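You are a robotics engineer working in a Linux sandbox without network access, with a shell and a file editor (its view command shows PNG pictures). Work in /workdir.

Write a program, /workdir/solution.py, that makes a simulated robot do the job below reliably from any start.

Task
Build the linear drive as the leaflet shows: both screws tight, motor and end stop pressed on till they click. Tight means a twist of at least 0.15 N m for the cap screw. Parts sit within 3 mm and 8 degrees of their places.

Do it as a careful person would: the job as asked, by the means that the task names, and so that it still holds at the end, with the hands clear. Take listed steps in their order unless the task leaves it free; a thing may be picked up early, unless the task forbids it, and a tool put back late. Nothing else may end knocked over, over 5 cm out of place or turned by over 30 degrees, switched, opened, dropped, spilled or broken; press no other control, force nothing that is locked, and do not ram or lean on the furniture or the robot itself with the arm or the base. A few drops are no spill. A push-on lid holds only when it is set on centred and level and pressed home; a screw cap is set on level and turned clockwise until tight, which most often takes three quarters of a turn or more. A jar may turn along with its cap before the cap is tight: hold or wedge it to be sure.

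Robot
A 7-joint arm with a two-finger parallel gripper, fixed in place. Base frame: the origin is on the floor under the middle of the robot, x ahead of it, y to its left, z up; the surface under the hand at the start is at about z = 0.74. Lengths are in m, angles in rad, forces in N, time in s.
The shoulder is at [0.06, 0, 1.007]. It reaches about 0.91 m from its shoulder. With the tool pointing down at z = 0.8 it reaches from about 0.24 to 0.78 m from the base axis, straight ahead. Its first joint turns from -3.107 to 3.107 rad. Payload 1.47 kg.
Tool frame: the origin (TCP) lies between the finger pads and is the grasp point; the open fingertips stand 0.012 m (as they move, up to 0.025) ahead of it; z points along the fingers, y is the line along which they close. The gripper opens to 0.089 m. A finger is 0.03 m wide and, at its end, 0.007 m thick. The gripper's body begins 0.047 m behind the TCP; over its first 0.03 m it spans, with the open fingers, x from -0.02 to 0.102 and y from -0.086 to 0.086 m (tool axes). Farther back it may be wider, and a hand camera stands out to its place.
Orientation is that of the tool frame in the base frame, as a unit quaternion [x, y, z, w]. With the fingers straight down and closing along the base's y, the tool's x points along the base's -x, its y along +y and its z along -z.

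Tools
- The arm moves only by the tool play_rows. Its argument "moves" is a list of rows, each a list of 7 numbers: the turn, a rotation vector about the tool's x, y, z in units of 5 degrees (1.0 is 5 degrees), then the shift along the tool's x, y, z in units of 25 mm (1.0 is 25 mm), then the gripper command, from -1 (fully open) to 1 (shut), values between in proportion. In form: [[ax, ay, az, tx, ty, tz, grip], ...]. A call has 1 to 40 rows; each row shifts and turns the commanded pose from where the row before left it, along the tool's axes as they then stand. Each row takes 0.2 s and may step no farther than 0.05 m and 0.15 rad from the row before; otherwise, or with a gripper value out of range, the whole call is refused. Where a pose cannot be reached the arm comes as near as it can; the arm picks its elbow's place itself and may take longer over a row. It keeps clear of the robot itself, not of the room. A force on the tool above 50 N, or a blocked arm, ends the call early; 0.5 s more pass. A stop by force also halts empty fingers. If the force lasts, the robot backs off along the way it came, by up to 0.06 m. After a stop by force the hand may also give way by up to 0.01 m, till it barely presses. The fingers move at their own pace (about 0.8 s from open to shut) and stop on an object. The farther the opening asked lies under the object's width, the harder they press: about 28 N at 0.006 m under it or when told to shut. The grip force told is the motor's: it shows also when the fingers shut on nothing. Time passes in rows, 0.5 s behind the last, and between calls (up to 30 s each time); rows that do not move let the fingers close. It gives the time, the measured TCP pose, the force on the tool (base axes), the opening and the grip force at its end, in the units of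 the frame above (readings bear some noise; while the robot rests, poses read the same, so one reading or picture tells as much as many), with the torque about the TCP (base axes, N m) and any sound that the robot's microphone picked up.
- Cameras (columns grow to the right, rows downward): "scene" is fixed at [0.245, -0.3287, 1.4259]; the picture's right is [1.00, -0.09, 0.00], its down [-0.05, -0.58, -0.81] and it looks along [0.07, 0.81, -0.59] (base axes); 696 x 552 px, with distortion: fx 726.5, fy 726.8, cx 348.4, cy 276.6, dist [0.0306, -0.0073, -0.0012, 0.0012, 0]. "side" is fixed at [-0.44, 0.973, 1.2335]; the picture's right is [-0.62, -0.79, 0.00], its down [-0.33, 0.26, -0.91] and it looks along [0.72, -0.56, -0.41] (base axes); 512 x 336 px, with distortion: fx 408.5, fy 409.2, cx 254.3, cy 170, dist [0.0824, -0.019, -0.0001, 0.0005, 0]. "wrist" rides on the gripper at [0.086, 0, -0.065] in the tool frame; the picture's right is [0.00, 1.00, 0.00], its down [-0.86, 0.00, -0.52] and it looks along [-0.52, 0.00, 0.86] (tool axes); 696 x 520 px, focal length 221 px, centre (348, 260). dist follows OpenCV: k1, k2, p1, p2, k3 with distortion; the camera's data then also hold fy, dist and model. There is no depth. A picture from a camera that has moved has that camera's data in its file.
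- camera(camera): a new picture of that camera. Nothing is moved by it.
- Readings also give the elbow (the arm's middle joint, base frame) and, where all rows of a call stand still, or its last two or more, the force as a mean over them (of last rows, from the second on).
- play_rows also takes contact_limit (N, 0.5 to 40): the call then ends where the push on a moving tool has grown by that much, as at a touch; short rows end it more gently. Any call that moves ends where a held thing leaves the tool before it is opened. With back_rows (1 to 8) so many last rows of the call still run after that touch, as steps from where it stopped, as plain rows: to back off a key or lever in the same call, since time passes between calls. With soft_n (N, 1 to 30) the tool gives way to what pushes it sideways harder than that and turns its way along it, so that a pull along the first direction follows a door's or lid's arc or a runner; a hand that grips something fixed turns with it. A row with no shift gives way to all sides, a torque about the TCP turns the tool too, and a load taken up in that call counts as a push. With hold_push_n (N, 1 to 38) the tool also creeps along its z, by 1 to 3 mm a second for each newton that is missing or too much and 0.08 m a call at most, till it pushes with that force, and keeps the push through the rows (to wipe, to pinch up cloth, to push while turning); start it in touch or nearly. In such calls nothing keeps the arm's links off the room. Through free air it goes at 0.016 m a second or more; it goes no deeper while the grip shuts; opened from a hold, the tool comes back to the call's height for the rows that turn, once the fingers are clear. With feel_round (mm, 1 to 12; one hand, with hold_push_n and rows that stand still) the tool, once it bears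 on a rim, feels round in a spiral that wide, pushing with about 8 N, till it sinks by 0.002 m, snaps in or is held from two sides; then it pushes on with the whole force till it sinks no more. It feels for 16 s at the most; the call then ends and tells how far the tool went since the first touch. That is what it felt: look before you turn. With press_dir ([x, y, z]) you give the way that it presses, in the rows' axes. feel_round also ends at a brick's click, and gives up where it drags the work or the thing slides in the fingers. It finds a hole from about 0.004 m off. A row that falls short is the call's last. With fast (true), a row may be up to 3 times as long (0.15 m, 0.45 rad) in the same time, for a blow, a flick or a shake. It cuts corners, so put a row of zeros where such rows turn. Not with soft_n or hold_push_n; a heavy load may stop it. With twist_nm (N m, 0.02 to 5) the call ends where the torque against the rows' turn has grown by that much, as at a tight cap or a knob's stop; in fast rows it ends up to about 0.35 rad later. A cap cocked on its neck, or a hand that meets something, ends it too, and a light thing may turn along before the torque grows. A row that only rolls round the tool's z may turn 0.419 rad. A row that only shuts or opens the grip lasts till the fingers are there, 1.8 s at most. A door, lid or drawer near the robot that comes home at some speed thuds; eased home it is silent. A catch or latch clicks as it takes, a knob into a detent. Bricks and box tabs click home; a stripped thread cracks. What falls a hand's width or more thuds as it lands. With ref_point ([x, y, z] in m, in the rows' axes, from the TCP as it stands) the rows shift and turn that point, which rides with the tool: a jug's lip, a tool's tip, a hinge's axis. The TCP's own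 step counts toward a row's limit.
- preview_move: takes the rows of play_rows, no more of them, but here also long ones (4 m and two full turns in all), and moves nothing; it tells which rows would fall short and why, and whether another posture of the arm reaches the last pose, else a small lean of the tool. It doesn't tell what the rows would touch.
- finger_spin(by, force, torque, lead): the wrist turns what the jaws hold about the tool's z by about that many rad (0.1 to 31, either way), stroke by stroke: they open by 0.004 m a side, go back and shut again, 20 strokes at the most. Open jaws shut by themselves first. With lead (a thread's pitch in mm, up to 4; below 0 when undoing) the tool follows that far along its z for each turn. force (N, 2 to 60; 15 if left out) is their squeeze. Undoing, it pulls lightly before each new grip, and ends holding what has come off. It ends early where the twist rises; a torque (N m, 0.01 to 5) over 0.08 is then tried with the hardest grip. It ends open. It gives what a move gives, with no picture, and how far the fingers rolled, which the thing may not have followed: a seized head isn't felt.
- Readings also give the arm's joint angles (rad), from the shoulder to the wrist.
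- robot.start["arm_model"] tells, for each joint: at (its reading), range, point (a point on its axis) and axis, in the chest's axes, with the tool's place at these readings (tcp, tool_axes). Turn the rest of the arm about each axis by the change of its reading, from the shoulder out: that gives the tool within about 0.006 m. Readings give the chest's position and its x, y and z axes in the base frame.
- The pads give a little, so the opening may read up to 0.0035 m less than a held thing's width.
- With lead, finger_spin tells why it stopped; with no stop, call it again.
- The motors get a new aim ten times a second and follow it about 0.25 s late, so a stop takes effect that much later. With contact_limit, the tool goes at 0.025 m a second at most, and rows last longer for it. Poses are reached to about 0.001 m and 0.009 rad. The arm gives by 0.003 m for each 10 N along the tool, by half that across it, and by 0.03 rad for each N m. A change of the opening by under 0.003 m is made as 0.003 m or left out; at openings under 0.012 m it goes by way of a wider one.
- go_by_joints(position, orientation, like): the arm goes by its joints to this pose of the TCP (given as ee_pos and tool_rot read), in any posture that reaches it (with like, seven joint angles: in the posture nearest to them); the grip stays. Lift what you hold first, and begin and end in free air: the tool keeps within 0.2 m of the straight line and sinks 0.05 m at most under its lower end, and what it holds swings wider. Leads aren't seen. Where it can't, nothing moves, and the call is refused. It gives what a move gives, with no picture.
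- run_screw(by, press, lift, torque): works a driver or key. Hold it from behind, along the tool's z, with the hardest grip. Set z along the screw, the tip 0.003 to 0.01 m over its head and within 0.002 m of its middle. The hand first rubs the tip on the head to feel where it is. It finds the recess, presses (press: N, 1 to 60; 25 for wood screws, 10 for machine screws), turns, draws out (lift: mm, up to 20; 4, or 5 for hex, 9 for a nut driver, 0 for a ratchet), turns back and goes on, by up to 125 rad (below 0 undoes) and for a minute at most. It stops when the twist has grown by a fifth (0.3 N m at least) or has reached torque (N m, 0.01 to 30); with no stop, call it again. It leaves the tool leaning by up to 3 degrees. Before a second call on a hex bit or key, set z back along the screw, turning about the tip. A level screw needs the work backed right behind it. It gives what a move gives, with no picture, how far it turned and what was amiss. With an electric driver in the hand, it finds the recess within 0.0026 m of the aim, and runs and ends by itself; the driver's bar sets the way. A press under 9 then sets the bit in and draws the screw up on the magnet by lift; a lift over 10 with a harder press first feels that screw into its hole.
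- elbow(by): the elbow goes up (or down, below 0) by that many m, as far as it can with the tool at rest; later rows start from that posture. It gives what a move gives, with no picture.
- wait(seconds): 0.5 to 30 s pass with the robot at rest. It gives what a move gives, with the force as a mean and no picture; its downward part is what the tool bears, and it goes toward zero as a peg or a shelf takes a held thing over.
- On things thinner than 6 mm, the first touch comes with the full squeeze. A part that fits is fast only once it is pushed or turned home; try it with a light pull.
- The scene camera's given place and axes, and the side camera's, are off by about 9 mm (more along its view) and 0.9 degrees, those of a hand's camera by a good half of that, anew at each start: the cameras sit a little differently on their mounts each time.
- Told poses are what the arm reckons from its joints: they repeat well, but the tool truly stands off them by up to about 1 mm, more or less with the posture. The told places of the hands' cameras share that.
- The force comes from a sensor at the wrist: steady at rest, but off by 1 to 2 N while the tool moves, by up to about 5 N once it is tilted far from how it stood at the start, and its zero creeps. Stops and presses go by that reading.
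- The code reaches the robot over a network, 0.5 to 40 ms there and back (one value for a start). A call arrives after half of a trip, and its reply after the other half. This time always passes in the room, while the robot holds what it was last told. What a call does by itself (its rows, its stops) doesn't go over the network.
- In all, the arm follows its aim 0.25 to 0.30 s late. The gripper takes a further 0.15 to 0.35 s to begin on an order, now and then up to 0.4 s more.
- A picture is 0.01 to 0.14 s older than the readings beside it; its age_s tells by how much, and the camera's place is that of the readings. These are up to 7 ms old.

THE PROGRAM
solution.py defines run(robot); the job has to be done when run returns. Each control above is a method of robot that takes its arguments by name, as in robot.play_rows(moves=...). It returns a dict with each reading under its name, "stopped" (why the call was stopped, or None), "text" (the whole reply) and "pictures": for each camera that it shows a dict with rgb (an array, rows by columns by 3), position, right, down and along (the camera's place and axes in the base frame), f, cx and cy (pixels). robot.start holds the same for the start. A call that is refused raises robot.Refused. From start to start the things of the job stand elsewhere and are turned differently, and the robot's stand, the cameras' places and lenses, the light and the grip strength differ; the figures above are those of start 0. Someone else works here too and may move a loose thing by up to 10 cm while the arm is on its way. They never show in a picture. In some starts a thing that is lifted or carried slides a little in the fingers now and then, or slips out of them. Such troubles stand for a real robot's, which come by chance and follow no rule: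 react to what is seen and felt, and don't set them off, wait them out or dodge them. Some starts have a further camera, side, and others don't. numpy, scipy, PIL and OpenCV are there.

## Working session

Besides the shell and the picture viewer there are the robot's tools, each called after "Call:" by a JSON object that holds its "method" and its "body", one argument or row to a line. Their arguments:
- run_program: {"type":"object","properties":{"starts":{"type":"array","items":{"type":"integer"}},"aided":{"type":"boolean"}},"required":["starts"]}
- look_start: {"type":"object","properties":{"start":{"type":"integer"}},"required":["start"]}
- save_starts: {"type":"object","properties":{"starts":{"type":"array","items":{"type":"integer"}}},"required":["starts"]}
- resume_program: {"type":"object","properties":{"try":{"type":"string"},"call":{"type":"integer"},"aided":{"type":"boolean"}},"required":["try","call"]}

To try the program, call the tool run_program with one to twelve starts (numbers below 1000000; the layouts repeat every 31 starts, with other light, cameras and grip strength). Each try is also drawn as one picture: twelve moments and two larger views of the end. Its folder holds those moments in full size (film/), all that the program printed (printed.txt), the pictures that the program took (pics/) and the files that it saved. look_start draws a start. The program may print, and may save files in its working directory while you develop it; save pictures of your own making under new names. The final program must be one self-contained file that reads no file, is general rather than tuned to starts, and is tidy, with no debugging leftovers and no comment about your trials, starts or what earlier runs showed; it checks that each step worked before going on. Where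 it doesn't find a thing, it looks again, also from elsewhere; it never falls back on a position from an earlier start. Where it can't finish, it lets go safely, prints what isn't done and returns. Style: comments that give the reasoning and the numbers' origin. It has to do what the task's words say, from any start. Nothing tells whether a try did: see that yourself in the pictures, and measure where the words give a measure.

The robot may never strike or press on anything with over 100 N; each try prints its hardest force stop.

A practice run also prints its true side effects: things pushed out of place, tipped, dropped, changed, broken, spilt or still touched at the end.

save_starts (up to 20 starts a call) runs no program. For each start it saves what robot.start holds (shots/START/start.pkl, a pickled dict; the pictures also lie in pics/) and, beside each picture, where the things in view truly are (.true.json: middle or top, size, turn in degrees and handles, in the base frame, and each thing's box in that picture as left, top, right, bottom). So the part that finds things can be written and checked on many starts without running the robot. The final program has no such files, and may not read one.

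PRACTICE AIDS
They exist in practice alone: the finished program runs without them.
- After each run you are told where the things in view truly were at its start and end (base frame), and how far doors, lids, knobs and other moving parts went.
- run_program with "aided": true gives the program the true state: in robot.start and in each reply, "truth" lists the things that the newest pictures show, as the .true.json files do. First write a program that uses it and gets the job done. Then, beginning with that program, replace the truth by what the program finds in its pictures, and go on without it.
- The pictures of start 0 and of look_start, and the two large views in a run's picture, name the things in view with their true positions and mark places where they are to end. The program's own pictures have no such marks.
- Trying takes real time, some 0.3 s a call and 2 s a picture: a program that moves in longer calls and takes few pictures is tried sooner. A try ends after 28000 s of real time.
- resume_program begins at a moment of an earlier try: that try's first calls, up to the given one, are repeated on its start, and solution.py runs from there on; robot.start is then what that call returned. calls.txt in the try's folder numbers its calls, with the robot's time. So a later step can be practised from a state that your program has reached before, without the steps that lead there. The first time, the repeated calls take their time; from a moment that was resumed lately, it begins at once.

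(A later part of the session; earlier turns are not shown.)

```bash
cd /workdir && cat src/f_work.py
```

```text
# ---------------------------------------------------------------- fetching parts, and mending mishaps

# Where parts can be held to move them out of a tight spot or to set them upright again.
PINCHES = {
    "black bearing": [Pinch(35, 0, 11)],
    "gear": [Pinch(33.8, 12, 23, (12.5, np.inf)), Pinch(74, 0, 12)],
    "pinion": [Pinch(19.6, 12, 24, (12.5, np.inf)), Pinch(39, 0, 12)],
    "spindle": [Pinch(16, 74, 86, (62, np.inf)), Pinch(16, 110, 150, (62, np.inf))],    # its weight acts at 80
    "cover": [Pinch(51.4, 5, 15, (5.5, np.inf), x=SPINDLE_AXIS), Pinch(44.6, 5, 11, (5.5, np.inf), x=PINION_AXIS)],
    "screw": [Pinch(13, 13, 21)],
    "key": [Pinch(18, 89, 105, yaws=(0, 180)), Pinch(76, 92, 102, yaws=(90, 270)), Pinch(6.4, 55, 80, (45, 85))],
    "orange bearing": [Pinch(42, 0, 12)],
    "ring": [Pinch(46, 0, 10)],
    "half nut": [Pinch(30, 0, 24, yaws=(0, 180), x=1.5), Pinch(14.9, 0, 24, yaws=(90, 270), x=7.5)],
    "carriage": [Pinch(40, 0, 33), Pinch(40, 22, 33, (21.7, np.inf)), Pinch(55, 13, 21, yaws=(0, 180))],
    "motor": [Pinch(37.2, 32, 60, (25, np.inf))],
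    "end stop": [Pinch(26, 0, 18)],
}
# Parts that would topple on the bench go into a socket: its stand, x, floor and depth in mm.
SOCKETS = {"spindle": ("spindle stand", 0, 5, 42), "key": ("key stand", 0, 4, 40), "motor": ("spindle stand", 70, 7.5, 16)}
SQUAT = ("black bearing", "orange bearing", "ring", "gear", "pinion", "end stop")      # these drop flat from 30 degrees
# A round of pictures: the camera's place in the housing's frame, yaw from the arm's bearing, lean.
ROUND = [(-0.3, -0.15, 70, 15), (-0.3, 0.08, 0, 25), (-0.1, 0.1, 20, 25), (-0.1, -0.12, 110, 0), (0, -0.02, 0, 25),
         (0.1, -0.12, -110, 0), (0.1, 0.1, -20, 25), (0.3, 0.08, 0, 25), (0.3, -0.15, -70, 15), (0, -0.17, 0, 30)]
# What is tried when a part catches: two rings of offsets, and turns to either side.
NUDGES = [np.zeros(3)] + [r * MM * heading(a) for r, n in ((0.9, 5), (1.8, 7)) for a in np.arange(n) * 4 * np.pi / n + r]
TWISTS = [0, 1, -1, 2, -2, 3, -3, 4, -4, 5, 0.5, -0.5, 1.5]


class Seat:
    """Where a part may go: places in the frame of a base thing, and how it gets in, in mm, degrees and N.

    It comes down from rise over them, meets its mate at entry, and goes on with at most that push till it is short
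    of them. A part with teeth or flats is turned in steps of twist if it catches. A threaded one passes the spindle.
    """

    def __init__(self, base, places, entry, rise=0, short=0, push=5, twist=0, threaded=False, play=4.5, slack=2.7):
        self.base, self.places, self.push, self.twist, self.threaded = base, places, push, twist * DEG, threaded
        self.play, self.slack = play * MM, slack * MM           # how far aside and how high a seated part may seem
        self.entry, self.rise, self.short = entry * MM, max(rise, entry + 12) * MM, short * MM

    @property
    def goals(self):
        return self.base.pose @ self.places

    def holds(self, thing):
        """Whether a thing sits here."""
        off = inv(self.goals) @ thing.pose
        turned = abs(yaw_of(off)).min() if thing.shape.period > 1 else 0
        return (norm(off[0, :2, 3]) < self.play and abs(off[0, 2, 3]) < self.slack
                and max(tilt_of(off[0]), turned) < self.play / 0.04)


class Work(Bench):
    """Finds parts, takes them to their seats, and puts right what goes wrong on the way."""

    def __init__(self, robot):
        super().__init__(robot)
        self.housing = self.guide = None            # the guide is what the assembly's place is read from
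        self.built = []
        self.hints = []                             # poses that the thing in the hand may drop into
        self.failed = []                            # tool poses of grips that led to nothing
        self.moving = []                            # parts that were moved out of the way for the present one

    def the(self, name):
        return next(thing for thing in self.things if thing.name == name)

    def add(self, thing, fixed=False):
        thing.fixed = fixed
        self.things.append(thing)
        return thing

    def persist(self, attempt, count=12):
        """Call attempt till it gives something, each time with an empty hand and all things where they are known."""
        reason, self.failed = "nothing helped", []
        for _ in range(count):
            try:
                if self.arm.laden:
                    self.put_aside()
                elif self.held:                     # it has slipped, and the fingers may have shut on the spindle
                    self.strayed.insert(0, self.let_go())
                while self.strayed:
                    self.look_again(self.strayed[0])
                if result := attempt():
                    return result
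            except Trouble as trouble:
                print(f"Trying again: {trouble}.")
                reason = trouble
        raise Stuck(reason)

    # -- finding parts

    def high_view(self, place, turn, lean):
        """A shot from high over a place, or as near to it as the arm reaches; none if it can't."""
        bearing = self.arm.bearing(place)
        tool = tool_pose((0, 0, 1.0), bearing + turn * DEG, lean * DEG)
        places = place - np.outer(np.arange(12) * 0.02, heading(bearing))
        tools = shifted(tool, (places - apply(tool, self.mount[:3, 3])) * [1, 1, 0])
        cost, joints = self.rate(tools, self.arm.width + MM, 0)
        best = np.argmax(np.isfinite(cost))
        with contextlib.suppress(Trouble):
            if np.isfinite(cost[best]):
                self.travel(tools[best], joints[best])
                return [self.shoot()]
        return []

    def look_round(self, aside=0.0):
        """Shots of the whole bench, from its nearer end on; aside shifts them all toward the robot and outward."""
        ends = [apply(self.housing.pose, (x, y, 0)) for x, y, *_ in (ROUND[0], ROUND[-2])]
        order = ROUND[::1 if np.argmin(norm(ends - self.arm.pose[:3, 3], axis=1)) == 0 else -1]
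        return [shot for x, y, turn, lean in order
                for shot in self.high_view(apply(self.housing.pose, (x * (1 + 5 * aside), y - aside, 0)), turn, lean)]

    def look_closely(self, guess):
        """The thing at about the place of this guess, however it lies; none if near shots don't show it there."""
        size = guess.shape.size
        self.add(guess, True)                       # to keep the hand off it
        shots = self.views(guess.middle, max(0.16, 1.25 * size), 3, (-20, 0, 20), skip=[guess])
        self.things.remove(guess)
        if shots:
            search = Search(guess.name, shots, self.things, guess.middle, max(0.015, size / 3), self.top)
            score, found = search.closely(guess.pose)
            found.checked = True
            self.socket(found)
            return found if score > SURE - (0.25 if guess.name == "spindle" else 0.05) else None    # a thread blurs

    def socket(self, thing):
        """If a thing's top is over its socket, it leans there about its foot, which pictures hardly show."""
        for seat in self.resting_places(thing) if thing.name in SOCKETS else ():
            foot, length = seat.goals[0, :3, 3], UP * thing.shape.high[2]
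            axis = apply(thing.pose, length) - foot
            if norm(axis - length) < 0.015:
                yaw = yaw_of(seat.base.pose) + wrap(yaw_of(thing.pose) - yaw_of(seat.base.pose), np.pi)
                thing.pose = pose(foot, np.cross(UP, unit(axis))) @ upright((0, 0, 0), yaw)

    def seek(self, name, shots, centre, radius, tilts=(0, 90, 180)):
        """The thing in these shots, if they show it. All but sure matches on the bare bench get a closer look."""
        matches = Search(name, shots, self.things, centre, radius, self.top).roughly(stances(name, tilts))
        matches.sort(key=lambda match: 0.2 * (norm((match[1].middle - centre)[:2]) / radius) ** 2 - match[0])
        for score, guess in matches[:3]:
            if score > SURE and guess.upright and guess.bottom < TABLE + MM and 180 not in tilts:
                settle(guess, shots, self.things, 2 * MM, spin=guess.shape.size < 0.1)
                return guess
            if score > 0.6 and (found := self.look_closely(guess)):
                return found

    def look_again(self, thing):
        """Find a thing that has been moved or has fallen: where it may have dropped in, near by, then all round."""
        arm, last, name = self.arm, np.r_[thing.middle[:2], TABLE + 0.02], thing.name
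        self.strayed.remove(thing)
        self.things.remove(thing)
        arm.rise(max(TABLE + thing.shape.size + 0.04 - arm.pose[2, 3], 0.03), 0.01, contact_limit=10)
        hints = [hint for hint in self.hints if norm((apply(hint, thing.shape.middle) - last)[:2]) < 0.03]
        reach = 0.22 + 0.6 * thing.shape.size
        below = [Search(name, [], self.things, last, 0).rested(np.eye(4), last[None] + by)[0]
                 for by in (0, *0.035 * heading(np.arange(4) * np.pi / 2))]
        tries = [*[functools.partial(self.look_closely, Thing(name, hint)) for hint in hints],
                 lambda: self.seek(name, self.views(last, reach, 2, (25, 5)), last, 0.2),
                 lambda: self.look_closely(Thing(name, below[0])),      # white on metal, say, shows only by its edges
                 lambda: self.seek(name, self.look_round(), last, 0.6),
                 *[functools.partial(self.look_closely, Thing(name, where)) for where in below[1:]],
                 lambda: self.seek(name, self.look_round(0.06), last, 0.9)]
        found = next(filter(None, (look() for look in tries)), None)
        if not found:
            raise Stuck(f"the {name} is nowhere to be seen")
        thing.pose, thing.checked, self.hints = found.pose, True, []
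        self.things.append(thing)

    def align(self, shots):
        """The housing has a millimetre of play in its nest: follow it, and with it all that is built in."""
        seen = Thing(self.guide.name, self.guide.pose)
        others = self.others(self.guide) + ([Thing(self.held.name, self.arm.pose @ self.hold)] if self.held else [])
        share, count = fit(seen, shots, others, 1.5 * MM)
        change = seen.pose @ inv(self.guide.pose)
        if share > 0.5 and count > 100 and norm(seen.middle - self.guide.middle) < 2.5 * MM:
            for thing in self.built:
                thing.pose = change @ thing.pose

    # -- planning

    def plan(self, thing, choices, seat, then=0.0):
        """The cheapest way to take a thing to a seat with one of these Grips, or None; then adds to each place's cost."""
        best, goals = None, shifted(seat.goals, UP * seat.short)
        for (slack, dislike), grip in itertools.product([(SLACK, 0), (SLACK / 2, 1.5)], choices):
            if len(grip.tools) and not (best and best.cost < 2 + dislike):
                tools, opening = thing.pose @ grip.tools, grip.width + slack
                take, take_joints = self.rate(tools, opening, 0.05, [thing])
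                take += dislike + grip.dislike + sum(norm(tools - failed, axis=(1, 2)) < 0.6 for failed in self.failed)
                ways = [way for way in np.argsort(take)[:40] if np.isfinite(take[way])]
                if ways:
                    put, put_joints = self.rate(goals[:, None] @ grip.tools[ways], opening, seat.rise, [thing])
                    cost = put + take[ways] + np.c_[then] + 0.08 * abs(put_joints - take_joints[ways]).max(2)
                    place, i = np.unravel_index(np.argmin(cost), cost.shape)
                    if cost[place, i] < (best.cost if best else np.inf):
                        best = Way(cost[place, i], grip.width, opening, grip.tools[ways[i]], place,
                                   take_joints[ways[i]], put_joints[place, i])
        return best

    def suited(self, thing, choices, seat, count):
        """Of these Grips, the best few with which the hand has room at a seat."""
        goals, found = shifted(seat.goals, UP * seat.short)[:, None], []
        for width, tools, dislike in (grip for grip in choices if len(grip.tools)):
            cost = self.rate(goals @ tools, width + SLACK, seat.rise, [thing])[0].min(0) + dislike
            if best := [way for way in np.argsort(cost)[:count] if np.isfinite(cost[way])]:
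                found.append(Grips(width, tools[best], cost[best]))
        return found

    def resting_places(self, thing, tilt=0.0):
        """Seats to leave a thing at, so tilted: its socket, or else spots with room round them, well within reach."""
        if thing.name in SOCKETS and not tilt:
            stand, x, floor, depth = SOCKETS[thing.name]
            yaws = YAWS[:1] if thing.name == "key" else YAWS    # the key goes back as it stood
            return [Seat(self.the(stand), upright(np.array([x, 0, floor]) * MM, yaws * DEG), depth,
                         play=10, slack=depth / 4)]
        spots = apply(self.housing.pose, grid(np.arange(-0.44, 0.45, 0.02), np.arange(-0.24, 0.17, 0.02), [0]))
        reach = norm((spots - self.arm.pivots[0])[:, :2], axis=1)
        room = distance(self.others(thing), spots + UP * 3 * MM, 0.2) - thing.shape.size / 2
        worth = (np.minimum(room, 0.07) - 0.3 * abs(reach - 0.5) - 0.03 * norm(spots - thing.middle, axis=1)
                 + np.minimum(inside(self.top, spots), 0.12))
        chosen = []
        for i in np.argsort(-worth):
            if room[i] > 0.015 and len(chosen) < 6 and all(norm(spots[i] - other) > 0.06 for other in chosen):
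                chosen.append(spots[i])
        axis = unit(np.cross(thing.pose[:3, 2], UP) + 1e-3 * thing.pose[:3, 1])     # its high side stays high
        stance = Thing(thing.name, pose(turn=axis * (tilt_of(thing.pose) - tilt)) @ pose(turn=turn_of(thing.pose)))
        places = upright((0, 0, 0), YAWS * DEG) @ shifted(stance.pose, -np.r_[stance.middle[:2], stance.bottom])
        return [Seat(Thing("nest", pose(spot)), places, 20, slack=4.5) for spot in chosen]

    def shift(self, thing, wanted=()):
        """Set a thing down elsewhere, upright or nearer to that, and so that one of the wanted Grips can take it."""
        tilt = tilt_of(thing.pose)
        if thing.shape.period < 1 and tilt > 6 * DEG:           # of a round thing, call the high side x
            thing.pose = thing.pose @ upright((0, 0, 0), np.arctan2(thing.pose[2, 1], thing.pose[2, 0]))
        leans = {0.0: True, 30 * DEG: thing.name in SQUAT and tilt > 45 * DEG, 90 * DEG: tilt > 115 * DEG}
        leans.setdefault(min(tilt, 100 * DEG), tilt > 6 * DEG)  # at least into the open, as it lies
        for lean in filter(leans.get, leans):
            seats = self.resting_places(thing, lean)
            choices = [pinch.grips(thing, seats[0].goals[0]) for pinch in PINCHES[thing.name]] if seats else []
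            for seat in seats:
                then = np.min([(self.rate(seat.goals[:, None] @ grip.tools, grip.width + SLACK, 0.05, [thing])[0]
                                + grip.dislike).min(1) for grip in wanted], 0) if wanted else 0.0
                if way := self.plan(thing, choices, seat, then):
                    self.fetch(thing, way, seat)
                    self.place(way, seat)
                    if tilt > 6 * DEG:              # it may have toppled or rolled
                        self.strayed.append(thing)
                    return
            wanted = self.suited(thing, choices, seats[0], 40) if seats and not lean and thing.name not in SQUAT else ()
        self.clear_way(thing, [Grips(grip.width, thing.pose @ grip.tools, 0) for grip in choices], 0.05)

    def clear_way(self, thing, choices, rise):
        """Move a loose part aside that keeps the hand from all of these poses; they are Grips in the base frame."""
        loose = [t for t in self.others(thing) if not t.fixed and t.name not in ("key", "spindle")]
        for width, tools, _ in choices:
            cost = self.rate(tools, width + SLACK, rise, [thing, *loose])[0] if len(tools) else [np.inf]
            for other in loose if np.isfinite(cost).any() else ():
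                rest = [t for t in loose if t is not other]
                if np.isinf(self.rate(tools[[np.argmin(cost)]], width + SLACK, rise, [thing, *rest])[0][0]):
                    if other not in self.moving:
                        self.moving.append(other)
                        return self.shift(other)
        self.lose(thing, f"the hand has no room for the {thing.name}")

    # -- moving parts

    def fetch(self, thing, way, seat):
        self.failed.append(thing.pose @ way.tool)
        self.hints = [thing.pose]
        self.pick(thing, way)
        self.hints.append(seat.goals[way.place])

    def place(self, way, seat, finish=None):
        """Take the held part to a seat and leave it there; gives the shots taken as the hand withdraws."""
        arm = self.arm
        self.travel(shifted(seat.goals[way.place] @ inv(self.hold), UP * seat.rise), way.put)
        shot = self.check_hold()
        if seat.base is self.housing:
            self.align([shot])
        self.insert(seat, way.place)
        if finish:
            finish()
        self.let_go()
        shots = [self.shoot()]
        arm.rise(max(seat.rise, 0.04) + 0.01, 5 * MM, contact_limit=8)
        return shots + [self.shoot()]

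    def put_aside(self):
        """Set the held part down as it is held."""
        for seat in self.resting_places(self.held):
            cost, joints = self.rate(seat.goals @ inv(self.hold), self.opening, seat.rise)
            if np.isfinite(cost).any():
                best = np.argmin(cost + 0.08 * abs(joints - self.arm.joints).max(1))
                self.hints, thing = [seat.goals[best]], self.held
                self.place(Way(0, 0, 0, None, best, None, joints[best]), seat)
                self.strayed.append(thing)
                return
        raise Stuck(f"there is no room to set the {self.held.name} down")

    def insert(self, seat, place):
        """Lower the held part into a seat by feel. If it catches, it is lifted off and tried a little differently."""
        arm, goal, spindle = self.arm, seat.goals[place], self.the("spindle").pose if seat.threaded else np.eye(4)

        def tool(height):
            # Till the upper bearing is in, the spindle leans about its foot.
            lean = spindle[:3, 2] * [1, 1, 0] * (goal[2, 3] + height - spindle[2, 3]) * (height > slow)
            turned = goal @ upright((0, 0, 0), TWISTS[twist] * seat.twist)
            return shifted(turned, UP * height + NUDGES[nudge] + lean) @ inv(self.hold)

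        def height_now():
            return (arm.pose @ self.hold)[2, 3] - goal[2, 3]

        slow, end, nudge, twist = seat.entry + 4 * MM, seat.short - (1.5 * MM if seat.short else seat.slack), 0, 0
        while max(nudge, twist) < len(NUDGES):
            self.expect(arm.home_in(tool(height_now()), self.hold[:3, 3], contact_limit=12))
            if height_now() < slow + 2 * MM or not (arm.line(tool(slow), 5 * MM, contact_limit=4)
                                                    or arm.home_in(tool(slow), self.hold[:3, 3], contact_limit=6)):
                arm.rise(end - height_now(), MM if seat.push < 4 else 2 * MM, contact_limit=seat.push)
            if height_now() >= seat.short + seat.slack:
                self.check_hold()
            if height_now() < seat.short + seat.slack:
                return
            if seat.twist and height_now() < seat.entry - 6 * MM:       # it is in its bore, but the flats don't meet
                twist += 1
            else:
                nudge += 1
                twist = nudge % 5 * (seat.entry < 0.02)
            self.expect(arm.rise(3 * MM))
        raise Trouble(f"the {self.held.name} won't go home")

    def inspect(self, thing, seat, shots):
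        """Whether these shots show a part in its seat; if they don't, it is looked for."""
        self.align(shots)
        tries = [Thing(thing.name, shifted(thing.pose, UP * high * MM)) for high in (0, 4)]
        shares = [fit(seen, shots, self.others(thing), 2 * MM, free=(1, 1, 1, 0, 0, thing.shape.period > 0))[0]
                  for seen in tries]
        share, seen = shares[0], tries[int(shares[1] > shares[0] + 0.05)]
        if share > 0.45 and seat.holds(seen) and thing not in self.strayed:
            return True
        self.strayed = [thing, *(other for other in self.strayed if other is not thing)]
        self.hints = [thing.pose]
        self.look_again(thing)
        return seat.holds(thing)

    def install(self, name, seat, choices, midway=None, finish=None):
        """Fetch a part with one of these Grips and leave it in a seat; midway and finish are done while it is held."""
        def attempt():
            loose = [t for t in self.things if t.name == name and not t.fixed]
            for thing in loose if not (midway or finish) else ():
                if seat.holds(thing):               # it has slipped right into place
                    return thing
            ways = [self.plan(t, choices, seat) if tilt_of(t.pose) < 6 * DEG else None for t in loose]
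            thing, way = min(zip(loose, ways), key=lambda pair: pair[1].cost if pair[1] else 99 + tilt_of(pair[0].pose))
            if not way:
                return self.prepare(thing, choices, seat)
            self.fetch(thing, way, seat)
            if midway:
                midway()
            shots = self.place(way, seat, finish)
            thing.pose = shifted(thing.pose, UP * (seat.goals[0, 2, 3] - thing.pose[2, 3]))
            return self.inspect(thing, seat, shots) and thing

        self.moving = []
        thing = self.persist(attempt)
        thing.pose, thing.fixed = seat.goals[np.argmin(abs(yaw_of(inv(seat.goals) @ thing.pose)))], True
        self.built += [thing] * (seat.base is self.housing)
        return thing

    def prepare(self, thing, choices, seat):
        """No grip suits both where a part is and its seat: make room at the seat, or move the part."""
        if wanted := self.suited(thing, choices, seat, 6):
            self.shift(thing, wanted)
        else:
            goals = shifted(seat.goals, UP * seat.short)[:, None]
            self.clear_way(thing, [Grips(g.width, (goals @ g.tools).reshape(-1, 4, 4), 0) for g in choices], seat.rise)
```

```bash
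cd /workdir && cat src/g_job.py
```

```text
# ---------------------------------------------------------------- the job

OVER_SPINDLE = (-38, -30, -46)      # leans at which the spindle passes behind the hand
# How each part is held to build it in; a second entry is a second choice.
GRIPS = {
    "black bearing": [grips(35, 6, (0, 12, -12), bite=2)],
    "gear": [grips(33.8, 14, (0, 15, 30, -15), bite=2)],
    "pinion": [grips(19.6, 17, (0, 12, -12), bite=2)],
    "spindle": [grips(16, 142, (0, 15, 30))],
    "cover": [grips(44.6, 5.7, (0,), (-37, 37), x=PINION_AXIS, ahead=25)],
    "screw": [grips(13, 13.8, (0, 15, 30, -15), bite=2)],
    "key": [grips(18, 86, (0,), (0, 180))],
    "orange bearing": [grips(42, 3, OVER_SPINDLE, bite=0.7)],
    "ring": [grips(46, 1.5, OVER_SPINDLE)],
    "far half nut": [grips(30, 3, OVER_SPINDLE, (180,), ahead=9),
                     grips(29, 3, OVER_SPINDLE, (162, 198), ahead=9, dislike=1.5)],
    "near half nut": [grips(30, 3, OVER_SPINDLE, (0,), ahead=20),
                      grips(29, 3, OVER_SPINDLE, (-18, 18), ahead=20, dislike=1.5)],
    "carriage": [grips(40, 22.5, OVER_SPINDLE, bite=2)],
    "motor": [grips(37.2, 50, (0, -15, -30, 15))],
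    "end stop": [grips(26, 5, (0, 15, 30, -15, -30))],
}
# Plain and big parts are looked for first, so that their colours can't be taken for another part's.
LOOSE = ("cover", "gear", "motor", "ring", "carriage", "pinion", "end stop", "orange bearing", "black bearing",
         "half nut", "half nut", "screw", "screw")
SPINDLE_TOP, DOWEL_TOP = 192, 55                    # mm over the bench
STROKE = 306 * DEG                                  # five flats of the key and its play; the wrist has 350 degrees
TORQUE = 0.3                                        # N m: twice what the task calls tight


class Job(Work):
    """The steps of the leaflet. Seats are in the housing's frame: x toward the pinion, z from the bench."""

    def seat(self, x, y, z, entry, yaws=YAWS, **how):
        rise = (SPINDLE_TOP + 8 if how.get("threaded") else DOWEL_TOP + 12) - z
        return Seat(self.housing, upright(np.array([x, y, z]) * MM, np.array(yaws) * DEG), entry, rise, **how)

    def build_in(self, name, *place, **how):
        return self.install(name, self.seat(*place, **how), GRIPS[name])

    # -- finding everything

    def find_housing(self):
        """The housing and a shot from over it. The leaflet can look much like it, so two shots have to agree."""
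        pictures, shoulder = self.robot.start["pictures"], self.arm.pivots[0]
        bearing = self.arm.bearing(self.arm.pose[:3, 3])
        sweep = (shoulder + 0.42 * heading(bearing + turn) for turn in itertools.cycle((0, 0.6, -0.6, 1.2, -1.2)))

        def matches(shots):
            return Search("housing in its nest", shots, [], shoulder, 0.8).roughly() if shots else []

        first = (matches([self.shoot(pictures["wrist"])])
                 + matches([Shot(pictures["scene"], camera_pose(pictures["scene"]), np.eye(4))]))
        place = max((guess.middle for _, guess in first), default=None,
                    key=lambda place: sum(score ** 2 for score, other in first if norm(other.middle - place) < 0.04))
        for _ in range(10):
            place = next(sweep) if place is None else place
            shots = self.high_view(place, 0, 25)
            found = next((guess for score, guess in matches(shots) if score > 0.9), None)
            if found and norm(found.middle - place) < 0.07:
                return Thing("housing", found.pose), shots
            place = found and found.middle
        raise Stuck("the housing is nowhere to be seen")

    def survey(self):
        self.arm.grip(0)
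        housing, shots = self.find_housing()
        self.housing = self.guide = housing
        shots += self.look_round()
        self.mount = calibrate(housing, shots, [], 0.016)
        self.top = bench_top(shots, housing.middle)
        self.built = [self.add(housing, True)]
        self.add(Thing("nest", housing.pose), True)
        facing = [upright((0, 0, 0), yaw_of(housing.pose) + turn * DEG) for turn in range(-30, 31, 6)]
        for score, leaflet in Search("leaflet", shots, self.things, apply(housing.pose, (0, 0.3, 0)), 0.3).roughly(facing)[:1]:
            if score > 0.7:
                self.add(leaflet, True)
        for name in ("key", "spindle"):
            stand, _, floor, _ = SOCKETS[name]
            stand = self.add(self.locate(stand, shots), True)
            self.add(Thing(name, shifted(stand.pose, UP * floor * MM)))
        self.floor = TABLE + 0.06                   # about as high as the motor, till all parts are known
        for name in LOOSE:
            self.add(self.locate(name, shots))
        self.floor = TABLE
        # Near and slanted shots tell a shift of the camera from a turn of it.
        close = self.views(apply(housing.pose, (0, 0, 0.046)), 0.15, 6, (5, 35, -25))
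        self.mount = calibrate(housing, close + shots, self.others(housing), 3 * MM)
        for thing in self.others(housing):
            if thing.name in LOOSE or "stand" in thing.name:
                settle(thing, close + shots, self.others(thing), 2 * MM)

    def locate(self, name, shots):
        centre = self.housing.middle
        found = (self.seek(name, shots, centre, 0.6, (0, 80) if name == "screw" else (0,))
                 or self.seek(name, self.look_round(0.06), centre, 0.8))
        if not found:
            raise Stuck(f"the {name} is nowhere to be seen")
        return found

    # -- the steps

    def gears(self):
        gear = self.build_in("gear", SPINDLE_AXIS, 0, 22, 3)
        self.measure_gear(gear, 2)
        # A gap of the pinion must meet the gear's nearest tooth; the gear has twice as many.
        local = inv(self.housing.pose) @ gear.pose
        tooth = wrap(yaw_of(local), np.pi / 14) + local[1, 3] / 0.035
        self.build_in("pinion", PINION_AXIS, 0, 22, 12, (np.arange(14) + 0.5) * 360 / 14 - 2 * tooth / DEG, twist=5)

    def measure_gear(self, gear, count):
        """The gear lies loose in its pocket till the spindle is in."""
        shots = self.views(gear.middle, 0.14, count, (20, 5), skip=[gear])
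        self.align(shots)
        settle(gear, shots, self.others(gear), 3 * MM)
        return shots

    def spindle(self):
        gear = self.the("gear")
        shots = self.measure_gear(gear, 3)
        hub = Thing("gear hub", gear.pose)
        settle(hub, shots, self.others(gear), MM, spin=True)
        flats = yaw_of(inv(self.housing.pose) @ hub.pose) / DEG
        self.build_in("spindle", SPINDLE_AXIS, 0, 12, 34, flats + np.arange(0, 360, 60), twist=6, slack=7.5)
        self.measure_spindle()

    def measure_spindle(self):
        """Till the upper bearing is in, the spindle leans by a degree or so about its foot."""
        spindle = self.the("spindle")
        shots = self.views(apply(spindle.pose, (0, 0, 0.15)), 0.2, 2, (5, 20), skip=[spindle])
        self.align(shots)
        seen, foot = Thing("spindle", spindle.pose), spindle.pose[:3, 3]
        fit(seen, shots, self.others(spindle), 4 * MM, free=(1, 1, 0, 1, 1, 0))
        spindle.pose = pose(foot, np.cross(UP, unit(apply(seen.pose, (0, 0, 0.18)) - foot)))

    def cover(self):
        self.guide = self.build_in("cover", 0, 0, 46.7, 8, [0], threaded=True)

    def screws(self):
        loose = [thing for thing in self.built if thing.name == "screw"]

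        def tighten_all():
            while loose:
                self.tighten(loose[0])
                loose.pop(0)

        self.install("key", self.resting_places(self.the("key"))[0], GRIPS["key"], tighten_all)
        self.measure_spindle()

    def tighten(self, screw):
        """Run a screw down with the held key, in strokes of the wrist. It goes down by 7 mm, 1.25 mm for each turn.

        A key that rests on the head drags a loose screw along, and drops 4.5 mm into it when the flats meet. The
        push is light: rubbing it about, as run_screw does, would swing this long key in the fingers.
        """
        arm, home = self.arm, self.housing.pose[2, 3] + 0.060
        head = apply(screw.pose, (0, 0, 0.021))
        start = tool_pose((0, 0, 0), arm.bearing(head) + STROKE / 2)

        def tip():
            return apply(arm.pose, self.hold[:3, 3])

        def over(place):
            return shifted(start, place - apply(start, self.hold[:3, 3]))

        def roll(angle, rows, **options):
            return arm.play([[0, 0, angle / rows / (5 * DEG), 0, 0, 0]] * rows + [np.zeros(6)],
                            ref_point=self.hold[:3, 3].tolist(), **options)

        def turn(angle, rows):
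            return "torque" in (roll(angle, rows, hold_push_n=5, twist_nm=TORQUE) or "")

        self.travel(over(head + UP * 0.025), self.rate(over(head)[None], arm.width, 0.03)[1][0])
        self.hints = [shifted(arm.pose @ self.hold, -UP * 0.028)]
        self.align([self.check_hold()])
        head = aim = apply(screw.pose, (0, 0, 0.021))
        last, misses = np.inf, 0
        for _ in range(30):                         # seven strokes do it if the key is in for all of them
            self.expect(arm.home_in(over(aim + UP * 3 * MM + NUDGES[misses % len(NUDGES)]), self.hold[:3, 3],
                                    contact_limit=8))
            arm.rise(-0.02, 2 * MM, contact_limit=3)
            touched = tip()
            # Near home it turns slowly, as a stop takes effect late. The hand then springs back: try the twist again.
            stopped = turn(STROKE, 27 if min(last, touched[2]) < home + 1.5 * MM else 13) and turn(0.36, 12)
            ended = tip()
            roll(-3 * DEG, 1)                       # the key sticks as long as it bears on the flats
            arm.rise(head[2] + 3 * MM - ended[2], 4 * MM)
            self.check_hold()
            if stopped and ended[2] < home - MM and norm((ended - head)[:2]) < 4 * MM:
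                screw.pose = shifted(screw.pose, UP * (home - head[2]))
                return
            misses, last = misses + (ended[2] > last - 0.3 * MM), ended[2]
            if touched[2] - 3 * MM > last > home - 6.5 * MM and norm((ended - head)[:2]) < 3 * MM:     # it dropped in
                aim, misses = np.r_[ended[:2], head[2]], 0
            roll(wrap(-yaw_of(inv(start) @ arm.pose) + STROKE / 2) - STROKE / 2, 14)
        raise Stuck("a screw is not tight")

    def orange_bearing(self):
        """A hard touch on the spindle's shoulder would cock it. The pads meet the cover's rim 3 mm before it is home."""
        bearing = self.build_in("orange bearing", SPINDLE_AXIS, 0, 56, 17, short=3, push=3, threaded=True)
        self.the("spindle").pose = shifted(bearing.pose, -UP * 44 * MM)

    def half_nuts(self):
        """Each is set on the ring a little off the thread, where the fingers have room; then both are squeezed on."""
        sides, nuts = {90: (4, "far half nut"), -90: (-2, "near half nut")}, {}

        def seat(yaw, off):
            return self.seat(SPINDLE_AXIS, off, 78, 2, [yaw], threaded=True, play=10)

        def attempt():
            for yaw, (off, grip) in sides.items():
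                if yaw not in nuts:
                    nuts[yaw] = self.install("half nut", seat(yaw, off), GRIPS[grip])
            shut, shots = self.squeeze(list(nuts.values()))
            for yaw, nut in list(nuts.items()):
                if shut:
                    nut.pose = seat(yaw, 0).goals[0]
                elif not self.inspect(nut, seat(yaw, sides[yaw][0]), shots):
                    nut.fixed = False
                    self.built.remove(nuts.pop(yaw))
            return shut

        self.persist(attempt, 4)

    def squeeze(self, nuts):
        """Close the fingers round both half nuts; tells whether these then measure their 30 mm, and gives shots."""
        arm, centre = self.arm, self.seat(SPINDLE_AXIS, 0, 78, 2, [0]).goals[0]
        tools = centre @ grips(30, 2, OVER_SPINDLE, (0, 180, 15, -15, 165, 195)).tools
        cost, joints = self.rate(tools, 0.052, 0.12, nuts)
        if np.isinf(cost).all():
            self.clear_way(nuts[0], [Grips(0.052 - SLACK, tools, 0)], 0.12)
            raise Trouble("the hand had no room at the half nuts")
        best = np.argmin(cost + np.repeat([0, 1], [6, 12]))
        arm.grip(0.052)
        self.travel(shifted(tools[best], UP * 0.12), joints[best])
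        self.expect(arm.home_in(shifted(tools[best], UP * 0.12)))
        shut = False
        if not arm.line(tools[best], 5 * MM, contact_limit=4):
            for _ in range(3):                      # as they close on the thread they may turn: turn them back
                for opening in (0.038, 0.032, 0.024):
                    arm.grip(opening)
                shut = 0.027 < arm.width < 0.031
                turn = np.clip(seam(self.shoot(), centre), -0.2, 0.2) if shut else 0
                if abs(turn) > 3 * DEG:
                    arm.line(centre @ upright((0, 0, 0), -turn) @ inv(centre) @ arm.pose, contact_limit=12)
                arm.grip(0.04)
                if abs(turn) <= 3 * DEG or arm.line(tools[best], contact_limit=4):
                    break
        shots = [self.shoot()]
        arm.rise(0.12, 5 * MM, contact_limit=8)
        return shut, shots + [self.shoot()]

    def press_on(self, name, seat, force):
        """Set a part on and press it till its catch is heard: in the fingers, and if they slide, with their tips."""
        arm = self.arm

        def press(force):
            for push in (force, force + 6):
                if "snap" not in arm.heard:
                    arm.play([np.zeros(6)] * 15, hold_push_n=push)
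            arm.play([np.zeros(6)] * 10, hold_push_n=1)
            return "snap" in arm.heard

        def with_tips():
            top = apply(part.pose, (0, 0, part.shape.high[2])) + UP * seat.short
            tools = tool_pose(top + UP * (fingertip(0) + 0.015), YAWS * DEG)
            cost, joints = self.rate(tools, MM, 0.02)
            if np.isinf(cost).all():
                raise Stuck(f"the {name} has not clicked")
            arm.grip(0)
            self.travel(tools[np.argmin(cost)], joints[np.argmin(cost)])
            arm.rise(-0.017 - seat.short, 2 * MM, contact_limit=4)
            clicked = press(30)
            arm.rise(0.04)
            if not clicked:
                raise Trouble(f"the {name} has not clicked")
            return True

        arm.heard = ""
        part = self.install(name, seat, GRIPS[name], finish=lambda: press(force))
        if "snap" not in arm.heard:
            self.persist(with_tips, 3)

    def steps(self):
        on_spindle = functools.partial(self.build_in, threaded=True)
        return {
            "finding the parts": self.survey,
            "the black bearing": lambda: self.build_in("black bearing", SPINDLE_AXIS, 0, 11, 5),
            "the gears": self.gears,
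            "the spindle": self.spindle,
            "the cover": self.cover,
            "setting in the screws": lambda: [self.build_in("screw", *hole, 46, 6) for hole in SCREW_HOLES],
            "tightening the screws": self.screws,
            "the orange bearing": self.orange_bearing,
            "the ring": lambda: on_spindle("ring", SPINDLE_AXIS, 0, 68, 5, push=10),
            "the half nuts": self.half_nuts,
            "the carriage": lambda: on_spindle("carriage", SPINDLE_AXIS, 0, 78, 26, (0, 180), slack=5.5),
            "the motor": lambda: self.press_on("motor", self.seat(PINION_AXIS, 0, 37, 15, short=1, slack=3.3), 25),
            "the end stop": lambda: self.press_on(
                "end stop", self.seat(SPINDLE_AXIS, 0, 179, 13, short=10, threaded=True), 20),
        }

    def give_up(self):
        """Set down what the hand holds, if need be just where it is, and draw the hand up."""
            if self.arm.laden:
                self.put_aside()
        with contextlib.suppress(Trouble):
            if self.arm.laden:
                self.arm.rise(TABLE - self.lowest(self.arm.pose), 8 * MM, contact_limit=4)
        if self.held:
            self.let_go()
        self.arm.rise(max(1.0 - self.arm.pose[2, 3], 0.0), 0.01, contact_limit=10)


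def run(robot):
    job = Job(robot)
    steps = job.steps()
    for name, step in list(steps.items()):
        try:
            step()
        except Exception as reason:                 # whatever it is, the hand must let go safely
            print(f"Stopped: {reason}. Not done: {', '.join(steps)}.")
            job.give_up()
            return
        del steps[name]
    print("The linear drive is built.")
```

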